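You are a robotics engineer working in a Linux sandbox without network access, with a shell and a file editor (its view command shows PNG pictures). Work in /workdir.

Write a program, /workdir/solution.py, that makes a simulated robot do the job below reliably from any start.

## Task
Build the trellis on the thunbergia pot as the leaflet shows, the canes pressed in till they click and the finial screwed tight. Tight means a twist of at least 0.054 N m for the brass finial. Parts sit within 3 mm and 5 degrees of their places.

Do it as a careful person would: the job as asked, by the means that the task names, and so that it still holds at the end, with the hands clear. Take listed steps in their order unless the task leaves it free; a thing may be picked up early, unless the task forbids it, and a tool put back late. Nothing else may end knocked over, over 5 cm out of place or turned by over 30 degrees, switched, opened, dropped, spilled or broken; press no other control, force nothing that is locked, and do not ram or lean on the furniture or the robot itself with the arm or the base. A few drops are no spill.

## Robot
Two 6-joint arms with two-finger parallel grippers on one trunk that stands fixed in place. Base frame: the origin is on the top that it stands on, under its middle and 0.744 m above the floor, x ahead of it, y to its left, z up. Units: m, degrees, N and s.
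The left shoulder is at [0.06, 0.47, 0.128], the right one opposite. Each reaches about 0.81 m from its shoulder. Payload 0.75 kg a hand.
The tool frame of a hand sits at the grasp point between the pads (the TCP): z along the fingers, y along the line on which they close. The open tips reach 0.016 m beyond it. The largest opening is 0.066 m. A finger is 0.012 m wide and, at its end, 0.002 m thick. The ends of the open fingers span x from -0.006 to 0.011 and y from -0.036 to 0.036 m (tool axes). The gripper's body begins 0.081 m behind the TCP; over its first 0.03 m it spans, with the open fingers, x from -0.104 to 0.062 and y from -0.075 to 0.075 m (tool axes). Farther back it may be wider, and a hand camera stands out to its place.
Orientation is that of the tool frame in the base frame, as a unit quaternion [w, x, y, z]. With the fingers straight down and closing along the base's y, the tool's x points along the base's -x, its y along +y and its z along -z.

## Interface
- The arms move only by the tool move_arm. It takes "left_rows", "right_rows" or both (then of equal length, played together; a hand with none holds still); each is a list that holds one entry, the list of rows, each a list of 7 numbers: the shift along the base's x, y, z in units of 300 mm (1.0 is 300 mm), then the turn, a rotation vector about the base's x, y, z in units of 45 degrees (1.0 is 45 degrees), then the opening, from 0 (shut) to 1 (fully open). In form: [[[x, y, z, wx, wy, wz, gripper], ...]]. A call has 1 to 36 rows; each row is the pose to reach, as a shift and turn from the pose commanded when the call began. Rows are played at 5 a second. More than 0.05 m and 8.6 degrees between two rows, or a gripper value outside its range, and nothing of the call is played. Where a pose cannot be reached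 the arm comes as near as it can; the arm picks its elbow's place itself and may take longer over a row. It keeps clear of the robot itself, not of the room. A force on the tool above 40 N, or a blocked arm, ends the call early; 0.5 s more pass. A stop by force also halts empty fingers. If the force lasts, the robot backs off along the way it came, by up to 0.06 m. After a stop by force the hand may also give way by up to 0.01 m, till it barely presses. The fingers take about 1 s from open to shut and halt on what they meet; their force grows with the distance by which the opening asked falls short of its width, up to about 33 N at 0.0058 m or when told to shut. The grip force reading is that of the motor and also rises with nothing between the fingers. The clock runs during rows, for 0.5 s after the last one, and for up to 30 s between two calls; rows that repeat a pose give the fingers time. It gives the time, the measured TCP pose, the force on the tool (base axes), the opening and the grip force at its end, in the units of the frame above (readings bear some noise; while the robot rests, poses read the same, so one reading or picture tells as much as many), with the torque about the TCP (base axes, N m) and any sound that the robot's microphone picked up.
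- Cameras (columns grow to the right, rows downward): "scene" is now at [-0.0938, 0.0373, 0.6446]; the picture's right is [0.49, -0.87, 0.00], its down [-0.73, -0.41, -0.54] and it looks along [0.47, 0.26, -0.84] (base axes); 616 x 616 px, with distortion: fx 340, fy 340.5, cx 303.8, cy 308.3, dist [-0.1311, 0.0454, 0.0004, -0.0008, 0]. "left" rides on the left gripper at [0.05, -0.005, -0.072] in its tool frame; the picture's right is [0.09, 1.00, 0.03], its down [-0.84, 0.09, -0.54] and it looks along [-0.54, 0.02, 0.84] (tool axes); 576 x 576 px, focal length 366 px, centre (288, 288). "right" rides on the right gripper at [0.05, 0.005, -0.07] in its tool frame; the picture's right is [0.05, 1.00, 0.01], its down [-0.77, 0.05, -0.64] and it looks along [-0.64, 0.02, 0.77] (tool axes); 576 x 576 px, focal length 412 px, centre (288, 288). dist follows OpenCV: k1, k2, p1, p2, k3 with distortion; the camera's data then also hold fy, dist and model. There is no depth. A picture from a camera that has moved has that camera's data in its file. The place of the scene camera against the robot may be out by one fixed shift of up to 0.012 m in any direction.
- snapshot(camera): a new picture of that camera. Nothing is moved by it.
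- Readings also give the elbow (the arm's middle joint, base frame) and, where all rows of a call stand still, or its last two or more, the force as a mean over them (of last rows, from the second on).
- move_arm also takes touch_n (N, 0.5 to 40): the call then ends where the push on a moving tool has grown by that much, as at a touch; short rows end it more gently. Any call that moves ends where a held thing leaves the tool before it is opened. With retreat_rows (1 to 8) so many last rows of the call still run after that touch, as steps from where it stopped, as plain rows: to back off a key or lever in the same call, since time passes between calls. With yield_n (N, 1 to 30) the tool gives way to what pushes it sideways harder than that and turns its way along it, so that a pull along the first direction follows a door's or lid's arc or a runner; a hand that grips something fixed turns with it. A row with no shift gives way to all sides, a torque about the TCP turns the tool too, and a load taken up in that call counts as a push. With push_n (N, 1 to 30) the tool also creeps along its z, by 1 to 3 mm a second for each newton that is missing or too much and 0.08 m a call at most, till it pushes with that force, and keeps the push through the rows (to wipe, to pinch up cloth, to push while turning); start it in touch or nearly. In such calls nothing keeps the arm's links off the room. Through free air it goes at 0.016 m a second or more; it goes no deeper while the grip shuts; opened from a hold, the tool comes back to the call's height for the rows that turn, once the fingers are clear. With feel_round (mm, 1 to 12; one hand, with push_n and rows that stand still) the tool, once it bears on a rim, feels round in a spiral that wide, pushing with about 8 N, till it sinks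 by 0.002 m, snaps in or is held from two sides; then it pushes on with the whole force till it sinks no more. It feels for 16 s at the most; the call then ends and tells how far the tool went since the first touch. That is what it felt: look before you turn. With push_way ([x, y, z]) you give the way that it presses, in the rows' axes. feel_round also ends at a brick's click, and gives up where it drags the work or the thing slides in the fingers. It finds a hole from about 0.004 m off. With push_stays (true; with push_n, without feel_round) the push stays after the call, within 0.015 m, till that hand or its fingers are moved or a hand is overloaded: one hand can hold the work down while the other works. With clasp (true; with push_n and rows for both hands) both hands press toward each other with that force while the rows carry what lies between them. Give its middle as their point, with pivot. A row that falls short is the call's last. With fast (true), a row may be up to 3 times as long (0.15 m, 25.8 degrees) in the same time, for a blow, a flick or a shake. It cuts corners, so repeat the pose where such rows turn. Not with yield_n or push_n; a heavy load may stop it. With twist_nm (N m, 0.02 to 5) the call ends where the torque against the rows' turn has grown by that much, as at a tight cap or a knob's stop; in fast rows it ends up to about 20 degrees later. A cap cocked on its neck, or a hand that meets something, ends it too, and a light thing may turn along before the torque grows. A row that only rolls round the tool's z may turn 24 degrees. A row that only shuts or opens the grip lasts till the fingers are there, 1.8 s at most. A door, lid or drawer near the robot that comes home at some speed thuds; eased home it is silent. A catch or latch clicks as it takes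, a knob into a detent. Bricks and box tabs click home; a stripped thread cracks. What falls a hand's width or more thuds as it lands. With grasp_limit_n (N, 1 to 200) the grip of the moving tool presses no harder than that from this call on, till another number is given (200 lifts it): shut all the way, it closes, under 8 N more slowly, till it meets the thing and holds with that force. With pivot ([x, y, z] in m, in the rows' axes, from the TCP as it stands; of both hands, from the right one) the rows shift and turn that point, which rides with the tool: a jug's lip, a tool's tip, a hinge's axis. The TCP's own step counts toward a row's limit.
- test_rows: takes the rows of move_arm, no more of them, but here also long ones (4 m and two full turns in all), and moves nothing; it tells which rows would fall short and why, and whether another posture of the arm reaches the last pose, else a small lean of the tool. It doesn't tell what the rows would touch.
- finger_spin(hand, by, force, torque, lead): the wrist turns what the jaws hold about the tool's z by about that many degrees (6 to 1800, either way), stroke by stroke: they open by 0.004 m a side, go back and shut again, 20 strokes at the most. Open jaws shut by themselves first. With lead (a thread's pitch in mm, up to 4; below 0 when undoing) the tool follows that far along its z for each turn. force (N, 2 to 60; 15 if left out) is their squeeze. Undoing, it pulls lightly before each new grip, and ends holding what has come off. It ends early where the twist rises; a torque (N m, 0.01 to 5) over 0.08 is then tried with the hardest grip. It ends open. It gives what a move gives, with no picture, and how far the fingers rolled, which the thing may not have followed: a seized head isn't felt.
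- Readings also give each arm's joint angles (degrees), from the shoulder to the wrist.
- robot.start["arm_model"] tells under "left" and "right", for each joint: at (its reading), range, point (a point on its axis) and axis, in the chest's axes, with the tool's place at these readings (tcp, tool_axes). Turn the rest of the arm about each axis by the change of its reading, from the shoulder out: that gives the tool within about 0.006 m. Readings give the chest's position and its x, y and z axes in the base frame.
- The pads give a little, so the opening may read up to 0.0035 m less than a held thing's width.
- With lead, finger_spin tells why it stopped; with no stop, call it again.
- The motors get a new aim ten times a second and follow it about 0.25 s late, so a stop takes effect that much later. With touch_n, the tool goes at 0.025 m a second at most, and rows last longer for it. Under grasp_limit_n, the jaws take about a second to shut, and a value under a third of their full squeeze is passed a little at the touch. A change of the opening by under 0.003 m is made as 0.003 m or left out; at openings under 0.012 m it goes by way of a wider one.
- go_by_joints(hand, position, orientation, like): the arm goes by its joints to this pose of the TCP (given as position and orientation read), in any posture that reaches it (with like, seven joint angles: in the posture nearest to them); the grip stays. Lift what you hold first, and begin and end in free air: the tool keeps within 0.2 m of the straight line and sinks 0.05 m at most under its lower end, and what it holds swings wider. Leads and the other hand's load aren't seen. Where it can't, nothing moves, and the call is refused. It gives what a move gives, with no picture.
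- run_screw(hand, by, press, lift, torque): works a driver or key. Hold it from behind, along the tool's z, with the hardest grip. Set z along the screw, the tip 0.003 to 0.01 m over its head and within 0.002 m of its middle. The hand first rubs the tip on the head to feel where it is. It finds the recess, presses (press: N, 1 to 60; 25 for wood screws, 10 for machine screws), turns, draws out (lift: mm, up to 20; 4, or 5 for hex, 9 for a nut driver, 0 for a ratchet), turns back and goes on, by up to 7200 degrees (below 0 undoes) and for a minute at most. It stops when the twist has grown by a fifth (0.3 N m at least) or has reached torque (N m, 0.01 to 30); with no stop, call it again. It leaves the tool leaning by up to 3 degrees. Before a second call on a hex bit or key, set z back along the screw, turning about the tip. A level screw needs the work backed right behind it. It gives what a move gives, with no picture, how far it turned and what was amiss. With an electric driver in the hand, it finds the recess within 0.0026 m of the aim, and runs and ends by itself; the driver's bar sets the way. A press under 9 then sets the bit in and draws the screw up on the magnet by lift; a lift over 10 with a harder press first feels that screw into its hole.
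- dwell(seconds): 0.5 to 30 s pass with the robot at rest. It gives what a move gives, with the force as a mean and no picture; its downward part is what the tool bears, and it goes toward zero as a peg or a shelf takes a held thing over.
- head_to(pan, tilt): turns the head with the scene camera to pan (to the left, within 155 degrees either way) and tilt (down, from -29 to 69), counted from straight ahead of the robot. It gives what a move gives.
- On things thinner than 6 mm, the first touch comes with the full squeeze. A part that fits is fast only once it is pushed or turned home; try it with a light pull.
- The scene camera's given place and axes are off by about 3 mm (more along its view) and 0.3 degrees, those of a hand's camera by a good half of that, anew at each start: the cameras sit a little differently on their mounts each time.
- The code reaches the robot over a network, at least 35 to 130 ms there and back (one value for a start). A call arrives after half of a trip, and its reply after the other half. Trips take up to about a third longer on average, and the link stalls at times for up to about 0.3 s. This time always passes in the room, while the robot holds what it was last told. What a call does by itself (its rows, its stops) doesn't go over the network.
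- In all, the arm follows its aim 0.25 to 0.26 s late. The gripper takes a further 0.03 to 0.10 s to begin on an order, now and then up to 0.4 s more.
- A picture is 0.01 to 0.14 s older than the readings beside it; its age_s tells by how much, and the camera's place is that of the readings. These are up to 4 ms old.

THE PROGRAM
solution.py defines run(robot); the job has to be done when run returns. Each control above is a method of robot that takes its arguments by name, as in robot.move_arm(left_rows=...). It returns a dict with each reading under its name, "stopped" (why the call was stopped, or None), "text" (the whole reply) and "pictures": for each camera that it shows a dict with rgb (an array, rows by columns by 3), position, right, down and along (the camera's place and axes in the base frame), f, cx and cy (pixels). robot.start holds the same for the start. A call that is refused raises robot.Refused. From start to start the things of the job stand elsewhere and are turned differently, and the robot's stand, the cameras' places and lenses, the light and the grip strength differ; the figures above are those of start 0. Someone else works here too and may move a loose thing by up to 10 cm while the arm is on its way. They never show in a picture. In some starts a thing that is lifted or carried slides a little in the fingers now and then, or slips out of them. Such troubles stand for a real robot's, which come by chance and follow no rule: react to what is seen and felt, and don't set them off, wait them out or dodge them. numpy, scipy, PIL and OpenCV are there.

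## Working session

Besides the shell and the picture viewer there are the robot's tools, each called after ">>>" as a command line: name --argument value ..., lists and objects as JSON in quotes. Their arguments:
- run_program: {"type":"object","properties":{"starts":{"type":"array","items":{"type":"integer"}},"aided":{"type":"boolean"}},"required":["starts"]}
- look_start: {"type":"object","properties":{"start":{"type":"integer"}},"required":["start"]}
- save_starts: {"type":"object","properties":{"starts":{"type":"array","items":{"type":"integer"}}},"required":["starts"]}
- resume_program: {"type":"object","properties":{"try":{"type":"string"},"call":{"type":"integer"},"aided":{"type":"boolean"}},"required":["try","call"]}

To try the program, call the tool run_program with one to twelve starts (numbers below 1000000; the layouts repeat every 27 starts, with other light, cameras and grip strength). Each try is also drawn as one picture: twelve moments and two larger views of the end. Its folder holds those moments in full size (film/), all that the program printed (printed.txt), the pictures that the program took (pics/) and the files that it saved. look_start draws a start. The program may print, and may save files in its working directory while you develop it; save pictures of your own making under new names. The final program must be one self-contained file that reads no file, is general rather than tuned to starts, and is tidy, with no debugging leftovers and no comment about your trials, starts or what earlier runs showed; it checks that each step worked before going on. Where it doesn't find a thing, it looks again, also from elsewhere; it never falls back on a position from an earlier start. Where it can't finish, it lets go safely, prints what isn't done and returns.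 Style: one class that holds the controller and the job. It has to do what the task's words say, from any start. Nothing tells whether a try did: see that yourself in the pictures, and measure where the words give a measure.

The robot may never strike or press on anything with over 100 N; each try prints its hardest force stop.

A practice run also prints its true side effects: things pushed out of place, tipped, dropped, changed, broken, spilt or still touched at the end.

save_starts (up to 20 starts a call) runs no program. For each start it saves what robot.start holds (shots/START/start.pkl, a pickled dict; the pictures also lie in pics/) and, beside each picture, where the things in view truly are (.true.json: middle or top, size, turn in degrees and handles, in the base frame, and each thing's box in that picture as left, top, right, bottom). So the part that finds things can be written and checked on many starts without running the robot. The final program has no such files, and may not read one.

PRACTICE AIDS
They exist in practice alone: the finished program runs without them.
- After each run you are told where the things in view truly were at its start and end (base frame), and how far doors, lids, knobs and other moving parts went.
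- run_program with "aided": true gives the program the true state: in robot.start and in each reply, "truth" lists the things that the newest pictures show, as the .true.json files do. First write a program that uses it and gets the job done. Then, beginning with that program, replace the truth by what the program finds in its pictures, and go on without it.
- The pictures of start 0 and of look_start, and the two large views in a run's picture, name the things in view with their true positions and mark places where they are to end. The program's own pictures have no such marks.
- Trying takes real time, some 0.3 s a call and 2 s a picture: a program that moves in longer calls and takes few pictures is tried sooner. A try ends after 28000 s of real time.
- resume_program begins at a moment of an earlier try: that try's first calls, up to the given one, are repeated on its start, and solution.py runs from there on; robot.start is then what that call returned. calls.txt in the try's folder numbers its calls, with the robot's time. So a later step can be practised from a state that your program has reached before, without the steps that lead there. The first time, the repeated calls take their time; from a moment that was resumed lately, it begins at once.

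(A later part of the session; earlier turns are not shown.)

```bash
cd /workdir/dev && ls && wc -l src/* && cat build.sh && cat tr.py | head -40 && ls /workdir
```

```text
a.png
after.txt
b.png
base0.py
before.txt
build.sh
crown.png
drops.pkl
dump.py
e1.py
e10.py
e11.py
e12.py
e2.py
e3.py
e4.py
e5.py
e6.py
e7.py
e8.py
e9.py
ed.py
ef.py
exp1.py
exp10.py
exp11.py
exp12.py
exp13.py
exp14.py
exp15.py
exp16.py
exp17.py
exp18.py
exp2.py
exp3.py
exp4.py
exp5.py
exp6.py
exp7.py
exp8.py
exp9.py
finial.png
fits.pkl
geo.py
hoop.png
last.py
layouts.py
lib.py
lib4.py
m0.png
m1.png
m1.txt
m2.png
m2.txt
mk0.txt
mk1.txt
mo.py
mock.py
mont.py
mv.py
o0.txt
o1.txt
o2.txt
poses23.pkl
reach.py
ready.pkl
replay.py
res_tail.py
resume.py
src
src_ctx2
src_ctx5
src_ctx6
src_ctx7
src_ctx9
src_run029
src_run033
src_run035
t1.py
t10.py
t11.py
t12.py
t13.py
t14.py
t15.py
t16.py
t17.py
t18.py
t19.py
t2.py
t20.py
t21.py
t22.py
t23.py
t3.py
t30.py
t31.py
t32.py
t33.py
t34.py
t35.py
t36.py
t37.py
t4.py
t40.py
t41.py
t42.py
t43.py
t44.py
t45.py
t45b.py
t45c.py
t46.py
t47.py
t47b.py
t48.py
t5.py
t50.py
t51.py
t52.py
t53.py
t54.py
t55.py
t56.py
t57.py
t58.py
t59.py
t6.py
t60.py
t61.py
t62.py
t63.py
t64.py
t65.py
t66.py
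t67.py
t68.py
t69.py
t7.py
t70.py
t71.py
t72.py
t8.py
t9.py
tail_dbg.py
tr.py
tw.py
vc.py
vm.py
vx.py
   80 src/1_head.py
  110 src/2_arm.py
  198 src/3_parts.py
  209 src/4_vision.py
  243 src/5_estimate.py
  274 src/6_control.py
  161 src/7_survey.py
  340 src/8_job.py
 1615 total
#!/bin/bash
# usage: build.sh [tail files...]  -> /workdir/solution.py ; always also writes dev/lib.py (no tail)
cd /workdir/dev
cat src/[0-9]_*.py > lib.py
cat lib.py "$@" > ../solution.py
python3 -c "import ast;ast.parse(open('../solution.py').read())"
"""tr.py RUN_START a-b [a-b..] : trace lines by call number, compact;  tr.py RUN_START : setbacks"""
import sys,re,glob
run,st=sys.argv[1].split('_'); L=open(f'/workdir/runs/{int(run):03d}_start{st}/trace.txt').read().split('\n')
def short(l):
    l=re.sub(r'^\s*(\d+)\s+[\d.]+\s+',r'\1 ',l); l=re.sub(r'\s+',' ',l).replace('[ ','[').replace(' ]',']').replace('share ','').replace('surprise','s').replace('est-truth','e').replace('moved ','').replace('-0. ','0 ').replace('. ',' ').replace('.]',']')
    return l.replace(' ok','').replace('left','L').replace('right','R').replace('call move_arm ','')[:330]
for r in sys.argv[2:]:
    a,b=map(int,r.split('-'))
    for l in L:
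        m=re.match(r'\s*(\d+)\s',l)
        if m and a<=int(m[1])<=b and ' offset ' not in l and not ('scene' in l and ' ok ' in l and 'find' not in l): print(short(l))
    print('--')
dev
pics
runs
shots
solution.py
start0
```

```bash
cd /workdir/dev && cat src/8_job.py
```

```text
    # Handling

    def cheapest(self, name, costs):
        """The hand and the further indices of the least of these costs of getting at a thing."""
        require(np.isfinite(costs).any(), f"no hand gets at the {name}")
        side, *indices = np.unravel_index(costs.argmin(), costs.shape)
        return HANDS[side], *indices

    def reach_for(self, hand, name, tool, width):
        """Puts the open fingers around a thing, at this pose in the thing's frame."""
        def goal(behind):
            return self.pose(name) @ tool @ shift(0, 0, -behind)

        self.calibrate(hand)
        self.opening[hand] = width + TAKE_SPARE
        self.travel(hand, goal(0.05))
        self.loosen(name, NUDGE)
        self.observe(hand, name)
        self.settle(hand, goal(0.04), within=0.002)
        self.line(hand, goal(0.002))
        self.measure(hand, self.look(hand), name)
        self.settle(hand, goal(0), within=0.001)

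    def shut_on(self, hand, name, width):
        self.set_opening(hand, 0.0)
        require(0.8 < self.read[hand + "_opening"] / width < 1.2, f"the fingers missed the {name}")

    def choose_grip(self, name, seat):
        """The hand, grip and spin that best take a thing to its seat or, failing that, to a stopover."""
        grips = self.things[name].part.grips
        costs = self.taking_costs(name, grips) + self.seating_costs(name, [self.pose_of(seat)])
        if np.isinf(costs).all():
            grips = grips + self.things[name].part.rescues
            grips = [grips[index] for index in self.taking_costs(name, grips).min(axis=(0, 2)).argsort()[:8]]
            poses, later = self.stopovers(name)
            onward = self.grip_costs(name, poses, grips, RELEASE_SPARE, 0.1).min(axis=3) + later
            costs = self.taking_costs(name, grips) + onward.min(axis=2, keepdims=True)
        hand, index, spin = self.cheapest(name, costs)
        return hand, grips[index], spin

    def take(self, name, seat):
        """Picks a thing up; around one that lies, the fingertips go down to what it lies on."""
        if name not in STACK and self.things[name].support == "table":
            self.inspect(name)
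        hand, way, spin = self.choose_grip(name, seat)
        tool, width, lies = self.holds(name, way)[spin], self.width(name, way), lean(self.pose(name)) > 30
        self.reach_for(hand, name, tool, width)
        if lies:
            self.line(hand, shift(-0.0045 * UP) @ self.pose(name) @ tool)
            self.ease_off(hand)
        self.shut_on(hand, name, width)
        hold = turn("z", self.things[name].part.spins[spin]) @ shift(self.scale * way.hold)
        held = inverse(self.tool(hand)) @ self.pose(name) @ hold
        # The pads have centred the part and squared its axis to them.
        axis = held[:3, 2] * ([0, 1, 0] if abs(held[1, 2]) > 0.9 else [1, 0, 1])
        held[:3, :3], held[1, 3] = Rotation.align_vectors(axis, held[:3, 2])[0].as_matrix() @ held[:3, :3], 0
        self.put(name, hand, self.tool(hand) @ held @ inverse(hold), spread([1, 0.2, 1], [0.6, 2, 1]))
        if lies:
            self.back_off(hand)
        else:
            self.rise(hand, 0.045)

    def carrying_costs(self, hand, poses):
        """Poses of the held thing, spun about its axis; the tool's poses for them; their costs."""
        name = self.held(hand)
        spun = (np.reshape(poses, (-1, 1, 4, 4)) @ [turn("z", spin) for spin in self.things[name].part.spins])
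        tools = spun @ inverse(self.pose(name)) @ self.tool(hand)
        level, costs = abs(tools[..., 2, 1]) < 0.15, np.full(spun.shape[:2], np.inf)
        costs[level] = self.rate(hand, tools[level], self.posts(), self.read[hand + "_opening"] + RELEASE_SPARE)
        return spun, tools, costs

    def fetch(self, name, seat):
        """Gets a thing into a hand that can bring it to its seat, if need be by way of a free place on the table."""
        for _ in range(3):
            if self.base(name) == "table":
                self.take(name, seat)
            hand = self.base(name)
            require(hand, f"the {name} isn't found")
            if (self.measure(hand, self.look(hand), name)
                    and self.sees_under(hand, inverse(self.pose(name)) @ self.tool(hand), 0.03)
                    and np.isfinite(self.carrying_costs(hand, self.pose_of(seat))[2]).any()):
                return hand
            self.lay_down(hand)
        raise RuntimeError(f"no hand gets the {name} to its seat")

    def lay_down(self, hand):
        """Puts the held thing on the table, where it can best be taken to the next seat from."""
        poses, later = self.stopovers(self.held(hand))
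        spun, tools, costs = self.carrying_costs(hand, poses)
        costs += later[:, None]
        pose = spun.reshape(-1, 4, 4)[self.best(hand, tools.reshape(-1, 4, 4), costs.ravel())]
        self.travel(hand, self.holding(hand, pose, 0.04))
        self.settle(hand, self.holding(hand, pose, 0.008), within=0.003)
        self.push(hand, 4)
        self.release(hand, "table", pose, ON_TABLE)

    def holding(self, hand, pose, height):
        """The tool's pose that has the held thing at a height over a pose."""
        return shift(height * UP) @ pose @ inverse(self.pose(self.held(hand))) @ self.tool(hand)

    def release(self, hand, support, pose, deviations):
        self.put(self.held(hand), support, pose, deviations)
        self.set_opening(hand, self.read[hand + "_opening"] + RELEASE_SPARE)
        self.back_off(hand)
        self.renew(hand + " wander", WANDER)

    def pose_of(self, seat):
        return self.pose(seat.support) @ shift(self.scale * seat.place)

    def offset(self, name, seat):
        """How far a thing is beside and above its seat, and by how much it leans."""
        local = inverse(self.pose_of(seat)) @ self.pose(name)
        return np.hypot(*local[:2, 3]), local[2, 3], lean(local)

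    def sits(self, name, seat, above, beside=0.003):
        return (self.base(name) and self.base(seat.support)
                and all(np.abs(self.offset(name, seat)) < (beside, above, 1500 * beside)))

    def place(self, name, seat):
        """Lowers a thing into or onto its seat, and lets go of it once it has gone far enough."""
        hand = self.fetch(name, seat)
        _, tools, costs = self.carrying_costs(hand, self.pose_of(seat))
        choice = self.best(hand, tools[0], costs[0])
        spin, clear = turn("z", seat.part.spins[choice]), self.scale * seat.depth + 0.0035

        def goal(height):
            return self.holding(hand, self.pose_of(seat) @ spin, height)

        self.travel(hand, goal(clear + seat.hover))
        self.loosen("pot", NUDGE / 3)
        for height, within in ((clear + seat.hover / 2, 0.0015), (clear, 0.0006)):
            self.observe(hand, *seat.guides)
            require(lean(inverse(tools[0, choice]) @ goal(0)) < 12, f"the {name} has turned in the fingers")
            self.settle(hand, goal(height), (inverse(self.tool(hand)) @ self.pose(name))[:3, 3], within)
        self.line(hand, goal(seat.short), step=0.004)
        self.push(hand, seat.force)
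        require(self.clicked or self.gone_in(hand, seat), f"the {name} didn't go in")
        above = np.clip(self.offset(name, seat)[1], 0, seat.short)
        self.release(hand, seat.support, shift(above * UP) @ self.pose_of(seat), PERCHED)
        if not self.clicked:
            self.observe(hand, *seat.guides, name)

    def gone_in(self, hand, seat):
        """Whether the held thing has sunk into its seat; in doubt, whether that comes along with a light pull."""
        name, view = self.held(hand), self.look(hand)
        self.loosen(hand + " wander", FLEX / 2)
        for other in (*seat.guides, name):
            self.measure(hand, view, other)
        beside, above, _ = self.offset(name, seat)
        if beside < 0.007 and above < (seat.short + seat.depth) / 2 + 0.001:
            return True
        if seat is not FINIAL_SEAT:
            return False
        self.settle(hand, shift(0.007 * UP) @ self.tool(hand), within=0.001)
        self.loosen("crown", 2 * PERCHED)
        self.observe(hand, "hoop", "crown")
        lifted = self.offset("crown", CROWN_SEAT)[1] > 0.003
        if lifted:
            self.push(hand, 8)
            self.put("crown", "hoop", self.pose_of(CROWN_SEAT), PERCHED)
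        return lifted

    def press(self, name):
        """Presses on the top of a cane with the shut fingertips, harder and harder."""
        tilts = np.repeat([0, 10, 20, 30, 40], 24)
        tips = np.array([turn("z", 15 * index) @ from_above(tilt)
                         @ shift(-PAD_MIDDLE - 0.0035 * (tilt > 0), 0, -FINGER_REACH) for index, tilt in enumerate(tilts)])

        def over(height):
            return shift(apply(self.pose(name), self.scale * CANE_LENGTH * UP) + height * UP)

        costs = {hand: self.rate(hand, over(0.006) @ tips, self.posts(), 0.0, 0.025, 0.025) + tilts / 15
                 for hand in HANDS}
        hand = min(HANDS, key=lambda hand: costs[hand].min() + 5 * self.switch_cost(hand))
        tip = tips[self.best(hand, over(0.006) @ tips, costs[hand] / 2)]
        self.calibrate(hand)
        self.opening[hand] = 0.03
        self.travel(hand, over(0.02) @ tip)
        self.observe(hand, name)
        self.set_opening(hand, 0.0)
        self.settle(hand, over(0.003) @ tip)
        self.line(hand, over(-0.002) @ tip)
        self.push(hand, 16, 24, 30)
        self.settle(hand, over(0.025) @ tip, within=0.004)

    # The job

    @property
    def next_seat(self):
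        return next((seat for seat in SEATS if seat.title not in self.done), FINIAL_SEAT)

    def next_cane(self):
        """The cane for the next seat, chosen so that the later seats can be served too."""
        loose = [name for name in filter(self.base, CANES) if name not in self.done.values()]
        require(loose, "no loose cane is found")
        begun = [name for name in loose if self.things[name].support not in LOOSE]
        fallen = [name for name in loose if self.things[name].support == "table"
                  and np.isfinite(self.taking_costs(name, CANE.grips + CANE.rescues)).any()]
        if begun or fallen:
            return (begun + fallen)[0]
        seats = [self.pose("pot") @ shift(self.scale * (seat.place + (seat.support == "hoop") * HOOP_SEAT.place))
                 for seat in CANE_SEATS if seat.title not in self.done]
        seating = self.seating_costs(loose[0], seats[:len(loose)])
        costs = np.transpose([(self.taking_costs(name, CANE.grips).min(axis=2, keepdims=True) + seating).min(axis=(0, 1))
                              for name in loose]).clip(max=20)
        # A cane that is hemmed in now may be free later, so the next seat's cost counts most.
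        costs[0] *= 2
        return loose[linear_sum_assignment(costs)[1][0]]

    def set_cane(self, seat):
        name = self.next_cane()
        if self.base(name) in HANDS or not self.sits(name, seat, 0.008):
            self.clicked = False
            self.place(name, seat)
        if not self.clicked:
            self.press(name)
        require(self.clicked, f"the {name} didn't click")
        self.put(name, seat.support, self.pose_of(seat), np.zeros(6))
        return name

    def set_ring(self, seat):
        name, self.clicked = "hoop" if seat is HOOP_SEAT else "crown", False
        if self.things[name].support == seat.support:
            self.examine(name, seat)
        if self.base(name) in HANDS or not self.sits(name, seat, 0.003):
            self.place(name, seat)
        require(self.sits(name, seat, 0.003), f"the {name} doesn't sit right")
        return name

    def set_finial(self, seat):
        if self.base("finial") in HANDS or not self.sits("finial", seat, seat.depth + 0.003, 0.006):
            self.clicked = False
            self.place("finial", seat)
        self.screw(seat)
        self.examine("finial", seat)
        require(self.sits("crown", CROWN_SEAT, 0.003), "the crown has come off its seat")
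        require(self.sits("finial", seat, 0.0015), "the finial isn't down on the crown")
        return "finial"

    def examine(self, name, seat):
        """Measures from the side how a thing sits."""
        hand = self.face(self.middle(name), 0.18, 60)
        self.loosen(name, PERCHED)
        self.observe(hand, *filter(self.base, seat.guides), name)

    def screw(self, seat):
        """Turns the finial about its own axis, stroke by stroke, till two strokes in a row find it tight."""
        costs = self.taking_costs("finial", SCREWING_GRIPS)
        worst = np.maximum.accumulate(np.stack([np.roll(costs, step, axis=2) for step in range(21)], axis=3), axis=3)
        hand, index, spin, steps = self.cheapest("finial", worst + 40 / (np.arange(21) + 0.1))
        arc, width = self.holds("finial", SCREWING_GRIPS[index])[spin - np.arange(steps + 1)], self.scale * FINIAL.width
        self.reach_for(hand, "finial", arc[0], width)
        idle = twists = self.stroke(hand, arc[:8], np.inf)
        screwed, tight = 0.0, 0
        while tight < 2:
            require(screwed < THREAD + 3 * PITCH, "the finial doesn't get tight")
            self.follow(hand, self.joints_for(hand, self.pose("finial") @ shift(0.004 * UP) @ arc[len(twists)::-1]))
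            self.loosen("pot", NUDGE / 3)
            self.loosen("finial", PERCHED / 3)
            self.observe(hand, "finial", "crown")
            self.settle(hand, self.pose_of(seat) @ shift(max(0, THREAD - screwed) / 2 * UP) @ arc[0], within=0.001)
            self.shut_on(hand, "finial", width)
            most = np.median(idle) + TWIST * abs(arc[0, 2, 2])
            twists = self.stroke(hand, arc, most)
            tight = 0 if twists[-1] <= most else tight + 1 if len(twists) < 3 else 1
            idle, screwed = idle + twists, screwed + len(twists) * PITCH / len(FINIAL.spins)
            self.set_opening(hand, width + TAKE_SPARE)
        self.back_off(hand)

    def stroke(self, hand, arc, most):
        """Goes along an arc in steps, till it strays or the twist at the wrist passes most; gives the twists."""
        def twist(readings):
            return readings[hand + "_torque"] @ -self.read_tool(hand)[:3, 2]

        self.renew(hand + " wander", WANDER)
        step, centre = inverse(arc[0]) @ arc[1], inverse(arc[0])[:3, 3]
        start, twists = apply(self.tool(hand), centre), []
        for _ in arc[1:]:
            self.line(hand, self.tool(hand) @ step)
            twists.append(twist(self.read))
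            if twists[-1] > most - TIGHT / 2:
                twists[-1] = np.mean([twist(self.call("dwell", seconds=0.5)) for _ in range(6)])
            if twists[-1] > most or np.linalg.norm(apply(self.tool(hand), centre) - start) > 0.0035:
                break
        return twists

    def recover(self):
        """Frees the working hand, surveys the table, and takes up again what has come undone."""
        hand = self.working
        if hand:
            self.failed_aims.append(self.aim)
            if self.held(hand) and self.clicked:
                self.release(hand, self.next_seat.support, self.pose_of(self.next_seat), PERCHED)
            with suppress(RuntimeError):
                if self.held(hand):
                    self.rise(hand, 0.03)
                else:
                    wider = min(FULL_OPENING, self.read[hand + "_opening"] + RELEASE_SPARE)
                    self.set_opening(hand, max(self.opening[hand], wider))
                    self.back_off(hand)
            self.renew(hand + " wander", WANDER)
        self.survey()
        for name, seat in (("hoop", HOOP_SEAT), ("crown", CROWN_SEAT)):
            if not self.sits(name, seat, 0.003):
                self.done.pop(seat.title, None)

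    def fill(self, seat):
        require(self.base(seat.support), f"the {seat.support} isn't found")
        step = self.set_cane if seat.part is CANE else self.set_finial if seat.part is FINIAL else self.set_ring
        self.done[seat.title], self.clicked = step(seat), False

    def build(self):
        # The arms hide much in the first picture, so what it shows only serves to get them out of the way.
        self.search("scene", make_view(self.robot.start["pictures"]["scene"]))
        for name in self.things:
            self.lose(name)
        setbacks, sure = [], False
        while len(self.done) < len(SEATS) and setbacks.count(self.next_seat.title) < ATTEMPTS:
            try:
                if not sure:
                    self.recover()
                for hand in reversed(HANDS) if len(setbacks) < 3 else ():
                    self.calibrate(hand)
                self.fill(self.next_seat)
                sure = True
            except Exception as setback:
                print(f"Setback with {self.next_seat.title}: {setback}")
                setbacks.append(self.next_seat.title)
                sure = False
        for hand in 3 * HANDS:
            with suppress(Exception):
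                if self.held(hand):
                    self.lay_down(hand)
                self.park(hand)
        undone = [seat.title for seat in SEATS if seat.title not in self.done]
        print("Not done: " + "; ".join(undone) if undone else "The trellis is built.")


def run(robot):
    TrellisBuilder(robot).build()
```

```bash
cd /workdir/dev && cat src/6_control.py
```

```text
    # Moving

    def call(self, control, **arguments):
        before = {hand: self.joints(hand) for hand in HANDS}
        self.read = getattr(self.robot, control)(**arguments)
        self.clicked |= any(sound in self.read["text"] for sound in ("snap", "click"))
        for hand in HANDS:
            gone, held = np.linalg.norm(self.joints(hand) - before[hand]), self.held(hand)
            self.fade(hand + " wander", WANDER, np.exp(-gone / 0.7))
            if held and self.read[hand + "_opening"] < 0.002:
                self.lose(held)
                raise RuntimeError(f"the {held} slipped out of the {hand} hand")
            if held and gone > 0.001:
                self.loosen(held, spread([0.2, 0.02, 0.3], [0.05, 0.4, 0.05]))
        return self.read

    def play(self, hand, tools, start=None, **options):
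        """Plays read poses as rows that count from the present reading."""
        start, tools = self.read_tool(hand) if start is None else start, np.array(tools)
        turns = Rotation.from_matrix(tools[:, :3, :3] @ start[:3, :3].T).as_rotvec(degrees=True)
        rows = np.c_[(tools[:, :3, 3] - start[:3, 3]) / 0.3, turns / 45,
                     np.full(len(tools), self.opening[hand] / FULL_OPENING)]
        reply = self.call("move_arm", **{hand + "_rows": [rows.tolist()]}, **options)
        require(not reply["stopped"], f"the {hand} arm was stopped: {reply['stopped']}")
        require("out of reach" not in reply["text"], f"the {hand} arm fell short of its aim")

    def follow(self, hand, waypoints, step=0.03):
        """Goes through rows of joint angles.

        The shoulder sags below its command, and friction keeps each joint short of it,
        so one that turns back first takes up that slack.
        """
        first, slack, former = self.joints(hand), self.slack[hand], self.way[hand]
        here, way, path = first, former, [first + slack * former]
        for waypoint in waypoints:
            before, way = way, np.where(abs(waypoint - here) > 0.0005, np.sign(waypoint - here), way)
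            for goal in (here, waypoint)[int((way == before).all()):]:
                path += list(between(hand, path[-1], goal + slack * way, 0.03 if goal is here else step))
            here = waypoint
        near = abs(here - first).max() < 0.3
        path = np.array(path + path[-1:] * (2 if near else 4))
        self.way[hand], tools = np.zeros(6), forward(hand, path - joint_errors(path, SAG))[0]
        for start in range(0, len(tools) - 1, 24):
            self.play(hand, tools[start + 1:start + 25], tools[start])
        if near:
            overshoot = (self.joints(hand) - here).clip(-0.01, 0.01) * (way - former)
            self.slack[hand] = (slack - overshoot / 12).clip(SLACK / 3, 3 * SLACK)
        self.way[hand] = way

    def line(self, hand, goal, step=0.015):
        """Moves the tool straight to a true pose nearby."""
        start = self.tool(hand)
        change = to_vector(inverse(start) @ goal)
        shares = np.linspace(0, 1, 2 + int(np.linalg.norm(change[:3]) / step))[1:]
        joints = self.joints_for(hand, np.array([start @ from_vector(share * change) for share in shares]))
        require(margins(joints[0]) > -4, f"the {hand} arm reaches no farther")
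        self.follow(hand, joints[margins(joints) > -4])

    def rise(self, hand, height):
        self.settle(hand, shift(height * UP) @ self.tool(hand), within=0.004)

    def back_off(self, hand):
        self.settle(hand, self.tool(hand) @ shift(0, 0, -0.045), within=0.005)

    def settle(self, hand, goal, point=(0, 0, 0), within=0.0006):
        """Moves on until a point of the tool lies where the goal pose has it, or the tool comes to bear."""
        for move in range(11):
            self.line(hand, goal)
            off = apply(self.tool(hand), point) - apply(goal, point)
            miss = np.linalg.norm(off * [1, 1, 0.4])
            if self.bearing(hand) > TOUCH and off[2] > -0.001:
                self.ease_off(hand)
                break
            if miss < within + 0.0001 * move:
                break
        require(miss < within + 0.003, f"the {hand} hand doesn't get to its aim")

    def set_opening(self, hand, opening):
        self.opening[hand] = opening
        self.play(hand, [self.read_tool(hand)] * 2)

    def push(self, hand, *forces):
        """Pushes down with one force after the other, till something clicks."""
        for force in forces:
            self.play(hand, [self.read_tool(hand)] * 12, push_n=force, push_way=[0, 0, -1])
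            if self.clicked:
                break
        self.ease_off(hand)

    def ease_off(self, hand):
        """Takes the command back till the soft arm hardly bears on anything."""
        self.way[hand] = np.zeros(6)
        for _ in range(8):
            if self.bearing(hand) > TOUCH / 2:
                self.play(hand, [shift(self.bearing(hand) / STIFFNESS * UP) @ self.read_tool(hand)] * 2)

    def bearing(self, hand):
        return self.read[hand + "_ft_force"][2]

    # Planning

    def posts(self, without=None):
        """Everything that stands in the way, as upright posts. A lost thing may well be near where it was."""
        rows = [[0, 0, 10, -1, self.table], MAST, ARM_BASES]
        for name, thing in self.things.items():
            if self.base(name) not in HANDS and name != without:
                bulk = thing.part.bulk[-1:] if thing.part is CANE and lean(self.pose(name)) < 10 else thing.part.bulk
                points, radii = apply(self.sized(self.pose(name)), bulk[:, :3]), self.scale * bulk[:, 3]
                tops, depth = points[:, 2] + radii, 0.024 if name in STACK and self.base(name) else 1
                rows.append(np.c_[points[:, :2], radii + 0.015 * (not self.base(name)), tops - depth, tops])
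        return np.vstack(rows)

    def room(self, hand, joints, posts, opening, load=()):
        """The least gap between the arm, with the balls of its load, and the posts, for rows of joint angles.

        Gaps count for less at the bulky parts, whose places are less sure than the fingers'.
        Walls aren't seen, so the hand also keeps within a fence around the places where the kit has stood.
        """
        tools, limbs = forward(hand, joints + joint_errors(joints, self.value(hand + " joints")))
        bulk = np.vstack([hand_balls(opening), *load])
        points = bulk[:, :3] @ np.swapaxes(tools[:, :3, :3], 1, 2) + tools[:, None, :3, 3]
        fence = ((self.extent + FENCE_MARGIN - points @ FENCE_SIDES.T).min(axis=2) - bulk[:, 3]).min(axis=1)
        radii = np.r_[bulk[:, 3], LIMB_RADII]
        free = (gaps(np.hstack([points, limbs]), posts) - radii) * (0.018 / radii).clip(max=1)
        return np.minimum(fence, free.min(axis=1))

    def load(self, hand):
        name = self.held(hand)
        if not name:
            return ()
        bulk = self.things[name].part.bulk
        return np.c_[apply(inverse(self.tool(hand)) @ self.sized(self.pose(name)), bulk[:, :3]), bulk[:, 3]]

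    def rate(self, hand, tools, posts, opening, behind=0.045, above=0.045):
        """A cost for each tool pose; infinite unless the arm can be there, and so far behind and above it."""
        joints = np.array([self.joints_for(hand, shift(up * UP) @ tools @ shift(-back * UP))
                           for back, up in sorted({(0, 0), (0, above), (behind, 0)})])
        margin = margins(joints).min(axis=0)
        able = (margin > 0) & (abs(joints - joints[0]).max(axis=(0, 2)) < 0.8)
        room = np.zeros(len(tools))
        for rows in joints[::-1]:
            room[able] = self.room(hand, rows[able], posts, opening)
            able &= room > 0.001
        costs = np.full(len(tools), np.inf)
        costs[able] = (3 * np.exp(-room[able] / 0.005) + 2 * np.exp(-margin[able] / 8)
                       + 3 * np.exp(-(np.degrees(joints[0, able, 4]) - 14) / 12))
        for failed, aim in self.failed_aims:
            costs += 2 * (failed == hand) * np.exp(-(((tools - aim) / [0.7, 0.7, 0.7, 0.1])**2).sum(axis=(1, 2)))
        return np.where(costs < 8, costs, np.inf)

    def best(self, hand, tools, costs):
        """The index of the tool pose that costs least, the way to it included."""
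        require(np.isfinite(costs).any(), f"the {hand} arm finds no pose for its next move")
        return (costs + 0.2 * abs(self.joints_for(hand, tools) - self.joints(hand)).max(axis=1)).argmin()

    def route(self, hand, goal):
        """Waypoints of a short way to these joint angles that keeps the arm and its load clear of everything."""
        start, posts, load = self.joints(hand), self.posts(), self.load(hand)
        opening = max(self.opening[hand], self.read[hand + "_opening"])
        ends = self.room(hand, np.array([start, goal]), posts, opening, load)

        def raised(joints, height):
            """The same wrist, higher and where need be nearer to the shoulder."""
            tool = shift(height * UP) @ forward(hand, joints)[0][0]
            wrist = tool[:3, 3] - HAND_LENGTH * tool[:3, 2] - SHOULDER[hand]
            tool[:2, 3] -= wrist[:2] * max(0, 1 - np.sqrt(max(0.01, 0.585**2 - wrist[2]**2)) / np.hypot(*wrist[:2]))
            return backward(hand, tool)[0]

        def tried(vias):
            """A way's cost, by its length and the gaps that it keeps; its least gap; its waypoints."""
            waypoints = np.vstack([np.clip(vias, JOINT_LOW + 0.14, JOINT_HIGH - 0.14), goal])
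            path = np.vstack([start, *(between(hand, a, b, 0.015) for a, b in zip([start, *waypoints], waypoints))])
            gone = np.cumsum(np.linalg.norm(np.diff(forward(hand, path)[0][:, :3, 3], axis=0), axis=1))
            length = gone[-1] + 0.1 * np.linalg.norm(np.diff(path, axis=0), axis=1).sum()
            wanted = np.minimum(0.025, np.minimum(ends[0] + 0.2 * gone, ends[1] + 0.2 * (gone[-1] - gone)) - 0.002)
            room = self.room(hand, path[1:], posts, opening, load)
            shortfall = (wanted - room).clip(0) / (room.clip(0) + 0.004)
            return SimpleNamespace(cost=length + shortfall.max() + shortfall.mean(), gap=room.min(), points=waypoints)

        heights = (0.03, 0.08, 0.16, 0.25)
        high = [np.r_[joints[0], np.radians([-25, 75]), joints[3:]] for joints in (start, goal)]
        options = ([np.linspace(start, goal, 4)[1:3]] + [[raised(start, up), *high, raised(goal, up)] for up in heights]
                   + [[raised(start, up), raised(goal, down)] for up in heights for down in heights])
        way = min(map(tried, options), key=lambda way: way.cost)
        for count in range(300):
            if count < 30 or way.gap < min(0.012, *ends) - 0.003:
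                vias = CHANCE.normal(way.points[:-1], 0.2 * CHANCE.random()**2)
                way = min(way, tried(vias), key=lambda way: way.cost)
        require(way.gap > min(0.004, *ends) - 0.004, f"the {hand} arm finds no free way")
        return way.points

    def travel(self, hand, goal):
        """Takes the tool to a true pose, with the other arm out of the way."""
        if self.working not in (None, hand):
            self.park(self.working)
        self.working, self.aim = hand, (hand, goal)
        joints = self.joints_for(hand, goal)[0]
        require(margins(joints) > -4, f"the {hand} arm doesn't reach its aim")
        self.follow(hand, self.route(hand, joints))

    def park(self, hand):
        folded = np.radians([[swing, -40, 105, 0, 112, 0] for swing in (0, -15, 15, -30, 30)])
        room = self.room(hand, folded, self.posts(), FULL_OPENING, self.load(hand))
        goal = folded[room.clip(max=0.06).argmax()]
        if abs(goal - self.joints(hand)).max() > 0.1:
            self.follow(hand, self.route(hand, goal))
        self.working = None if self.working == hand else self.working

    def viewpoints(self, hand, point, distance, slant=0):
        """Tool poses from which the hand's camera sees a point, and costs that favour this distance and slant."""
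        angles, tilts, extras = np.mgrid[0:360:15, 0:61:15, 0:0.19:0.06].reshape(3, -1)
        tools = np.array([shift(point) @ turn("z", angle) @ from_above(tilt) @ shift(-CAMERA_IN_TOOL - far * SIGHT_LINE)
                          for angle, tilt, far in zip(angles, tilts, distance + extras)])
        berth = 0.025 if hand in self.calibrated else 0.04
        costs = self.rate(hand, tools, self.posts() + [0, 0, berth, 0, berth], FULL_OPENING, 0, 0)
        rays = np.linspace(point, tools[:, :3, 3] + tools[:, :3, :3] @ CAMERA_IN_TOOL, 11, axis=1)[:, 3:]
        return tools, costs + abs(tilts - slant) / 30 + 12 * extras + 2 * (gaps(rays, self.posts()).min(axis=1) < 0.01)

    def switch_cost(self, hand):
        return 0.3 * (hand != self.working) + 0.5 * (hand not in self.calibrated)

    def holds(self, name, way):
        """The tool's poses in a thing's frame for a grip, spin by spin."""
        return [turn("z", spin) for spin in self.things[name].part.spins] @ shift(self.scale * way.hold) @ way.tool

    def width(self, name, way):
        return self.scale * (way.width or self.things[name].part.width)

    def grip_costs(self, name, poses, grips, spare, askew, above=0.045):
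        """For each hand, grip, pose and spin, the cost of holding a thing there, the jaws opening by spare."""
        costs = np.full((len(HANDS), len(grips), len(poses), len(self.things[name].part.spins)), np.inf)
        posts = self.posts(name)
        for index, way in enumerate(grips):
            tools = np.array(poses)[:, None] @ self.holds(name, way)
            slope = abs(tools[..., 2, 1]) - abs(tools[..., 2, 1]).min(axis=1, keepdims=True)
            level, opening = slope < askew, self.width(name, way) + spare
            for hand, own in zip(HANDS, costs[:, index]):
                own[level] = self.rate(hand, tools[level], posts, opening, above=above) + 6 * slope[level]
        return costs

    def taking_costs(self, name, grips):
        """For each hand, grip and spin, the cost of taking a thing. One that lies is drawn back, not lifted."""
        pose = self.pose(name)
        costs = self.grip_costs(name, [pose], grips, TAKE_SPARE, 0.4, 0.045 * (lean(pose) < 30))[:, :, 0]
        return costs + [[[self.switch_cost(hand) + way.cost] for way in grips] for hand in HANDS]

    def sees_under(self, hand, tool, depth):
        """Whether the camera sees, from the side, so far under a thing held with this tool pose in its frame."""
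        camera = tool @ self.mount[hand]
        _, down, along = apply(inverse(camera), -depth * UP)
        return abs(down) < self.field[hand] * along and np.hypot(*camera[:2, 3]) > 0.8 * depth

    def seating_costs(self, name, poses):
        """For each hand, grip and pose, the cost of seating a thing there."""
        grips = self.things[name].part.grips
        sighted = [[[self.sees_under(hand, self.holds(name, way)[0], 0.036)] for way in grips] for hand in HANDS]
        return np.where(sighted, self.grip_costs(name, poses, grips, RELEASE_SPARE, 0.1).min(axis=3), np.inf)

    def stopovers(self, name):
        """Free poses of a thing on the table, and the costs of going on from there to the next seat."""
        part, seat = self.things[name].part, self.next_seat
        size = np.linalg.norm(apply(part.rest, part.bulk[:, :3])[:, :2], axis=1).max() + 0.015
        spots = np.mgrid[-0.05:0.7:0.05, -0.5:0.55:0.05, :1].reshape(3, -1).T + self.table * UP
        spots = spots[(spots @ FENCE_SIDES.T < self.extent + FENCE_MARGIN / 3).all(axis=1)]
        free = gaps(spots, self.posts(name)[1:]) - size
        require(free.max() > 0, f"the table has no room for the {name}")
        spots = CHANCE.permutation(spots[free > min(0.04, free.max() / 2)])[:40]
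        poses = np.array([pose for spot in spots for pose in self.rests(part, shift(spot), range(0, 360, 45))])
        costs = self.grip_costs(name, poses, part.grips, TAKE_SPARE, 0.1).min(axis=3) + [[way.cost] for way in part.grips]
        if self.base(seat.support):
            costs += self.seating_costs(name, [self.pose_of(seat)])
        wobbly = (part is CANE) * poses[:, 2, 2]
        return poses, costs.min(axis=(0, 1)).clip(max=30) + 30 * wobbly
```

```bash
cd /workdir/dev && python3 tr.py 40_108 315-352 | cut -c1-260; cat replay.py
```

```text
315 settle [1.9 -0.2 1]
317 v078 L crown 0.92 n 601 s 1 [-0.1 0.1 -0.2 -0.1 0.1 -0.1] | e [2.8 -2.7 -0.4] lean 0.1/0
318 settle [-0.4 -0.3 0.3]
319 opening 0.0 -> 22.4 32.5
320 settle [-1.1 0.2 -9.5]
321 v079 L crown 0.93 n 525 s 0 [0 -0.2 -0.3 0 -0.1 -0] | e [3.3 -2.6 -1.3] lean 1.0/1
321 travel L [241 289 324] tilt 1 q [46 -17 89 -2 109 69]
324 v080 L crown 0.90/0.90 n 471 s 1 [-0.1 -0.1 0.2 0.1 -0.1 -0.1] | e [3.9 -0.8 -0.6] lean 0.7/1
324 v080 L pot 0.86/0.87 n 76 s 1 [0.6 -0.1 -0.3 0 -0.1 -0.4] | e [2.8 -1.4 -0.5] lean 0.1/0
324 v080 L hoop 0.87/0.88 n 150 s 1 [0 0.1 0.2 -0.1 0.2 0.2] | e [2.9 -0.9 -1.6] lean 0.5/0
325 settle [-0.4 0 0.5]
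326 v081 L crown 0.90 n 469 s 0 [0 0 -0.1 0 0 -0] | e [4 -0.9 -0.7] lean 0.7/1
326 v081 L pot 0.84/0.85/0.85 n 56 s 1 [0.1 0.1 -0.1 0 0 0.1] | e [3 -1.3 -0.5] lean 0.1/0
326 v081 L hoop 0.89/0.88 n 164 s 0 [-0.1 -0.1 0 0 0 0] | e [2.8 -0.9 -1.6] lean 0.6/0
327 settle [0.3 0.4 -0.2]
329 {'push_n': 12} | F [3.2, -3.9, 17.0]
331 v082 L pot 0.89/0.90 n 55 s 0 [-0.1 -0.4 -0.1 0 0 -0.1] | e [2.9 -1.4 -0.5] lean 0.1/0
331 v082 L hoop 0.89/0.91 n 185 s 4 [-0.1 -0.1 0.8 -0.1 -0.2 0.1] | e [3.7 -0.9 -2.4] lean 0.4/1
331 v082 L crown 0.87/0.88 n 468 s 8 [-0.4 0 0.1 0 0.5 -0] | e [3.5 -1.1 -0.9] lean 0.2/0
332 opening 31.4 -> 31.1 0.1
333 settle [1.1 -1.1 0.9]
334 v083 L pot 0.88/0.87 n 92 s 1 [0.2 0.3 -0.5 0 0 0] | e [2.9 -1.2 -0.7] lean 0.1/0
334 v083 L hoop 0.92 n 237 s 1 [-0.1 -0.1 -0.2 0 0 0.1] | e [3.7 -0.9 -1.6] lean 0.4/0
334 v083 L crown 0.92 n 468 s 1 [-0.7 0.8 -0.7 -0.3 -0.3 0] | e [3.5 -1.3 -1] lean 0.0/0
334 STEP the finial on the crown
334 travel L [42 282 112] tilt 15 q [104 -19 134 -9 79 151]
336 v084 L find finial table merit 0.87 n 59 of 13 [80 318 8] | e [2.7 -2.4 -0.4] lean 90.0/90
336 travel L [55 290 64] tilt 22 q [104 -10 138 -12 73 -24]
339 v085 L finial 0.90/0.85/0.89 n 77 s 1 [0.1 -0.2 -0.1 -1.6 0.1 -0] | e [2.4 -2.3 -0.5] lean 90.0/90
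340 settle [0.2 1 0.3]
342 v086 L finial 0.92 n 111 s 7 [0.1 0.2 -0.1 0.8 -0.1 -0] | e [2.3 -2.4 -0.5] lean 90.0/90
343 settle [0.6 -0.4 -0.6]
345 opening 0.0 -> 22.1 33.5
346 settle [0.2 3.4 -3.6]
347 v087 L finial 0.97 n 90 s 0 [-0.5 0.1 0.1 0.5 0.5 0] | e [2.6 -1.5 0] lean 89.9/89
347 Setback with the finial on the crown: the L arm finds no pose for its next move
347 RECOVER
348 settle [-0.3 0.2 0.7]
351 STEP the finial on the crown
352 v089 L finial 0.94 n 87 s 0 [-0.1 0.1 0.1 0 0.1 -0.1] | e [3.5 -1.9 -1.1] lean 116.4/117
352 Setback with the finial on the crown: the L arm finds no pose for its next move
352 RECOVER
--
"""offline helpers: rebuild the Debug controller at a logged snapshot"""
import pickle,glob,cv2,numpy as np,types,sys
src=open('/workdir/dev/lib.py').read()+open('/workdir/dev/tail_dbg.py').read()
exec(compile(src,'sol','exec'),globals())
def rundir(n): r=str(n).split('_'); return glob.glob('/workdir/runs/%03d_*%s'%(int(r[0]),'start'+r[1] if r[1:] else ''))[0]
_L={}
def logof(n):
    if n not in _L: _L[n]=pickle.load(open(rundir(n)+'/log.pkl','rb'))
    return _L[n]
def at(n,k):
    """controller state just before picture k was used, its view, camera name"""
    e=logof(n)[k-1]; s=Debug.__new__(Debug); s.restore(e[5]); s.read=e[3]; s.lines=[]; s.log=[]; s.truth=e[4]
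    f=sorted(x for x in glob.glob(rundir(n)+'/pics/*.png')+glob.glob(rundir(n)+'/pics/*.jpg') if not x.split('/')[-1].startswith('000_'))[k-1]
    pic=dict(e[2],rgb=cv2.imread(f)[...,::-1].copy()); v=make_view(pic); v.raw=pic['rgb']; v.pic=pic
    return s,v,e[1]
def overlay(v,f,zoom=1,box=None):
    im=v.raw; x0,y0,x1,y1=box or (0,0,im.shape[1],im.shape[0])
    im=cv2.resize(im[y0:y1,x0:x1],None,fx=zoom,fy=zoom,interpolation=cv2.INTER_CUBIC)
    for ff in f if isinstance(f,list) else [f]:
      if ff.count:
        for px,gd in zip(ff.pixels,ff.good): cv2.circle(im,tuple(np.int32(((px-[x0,y0]+.5)*zoom-.5)*16)),20,(0,255,255) if gd else (255,0,0),-1,shift=4)
    return im
def mont(ims,cols,out='/workdir/dev/m0.png',S=None):
    ims=[cv2.resize(i,(S,S),interpolation=cv2.INTER_AREA) if S else i for i in ims]
    while len(ims)%cols: ims.append(np.zeros_like(ims[0]))
    cv2.imwrite(out,np.vstack([np.hstack(ims[i:i+cols]) for i in range(0,len(ims),cols)])[...,::-1])
```

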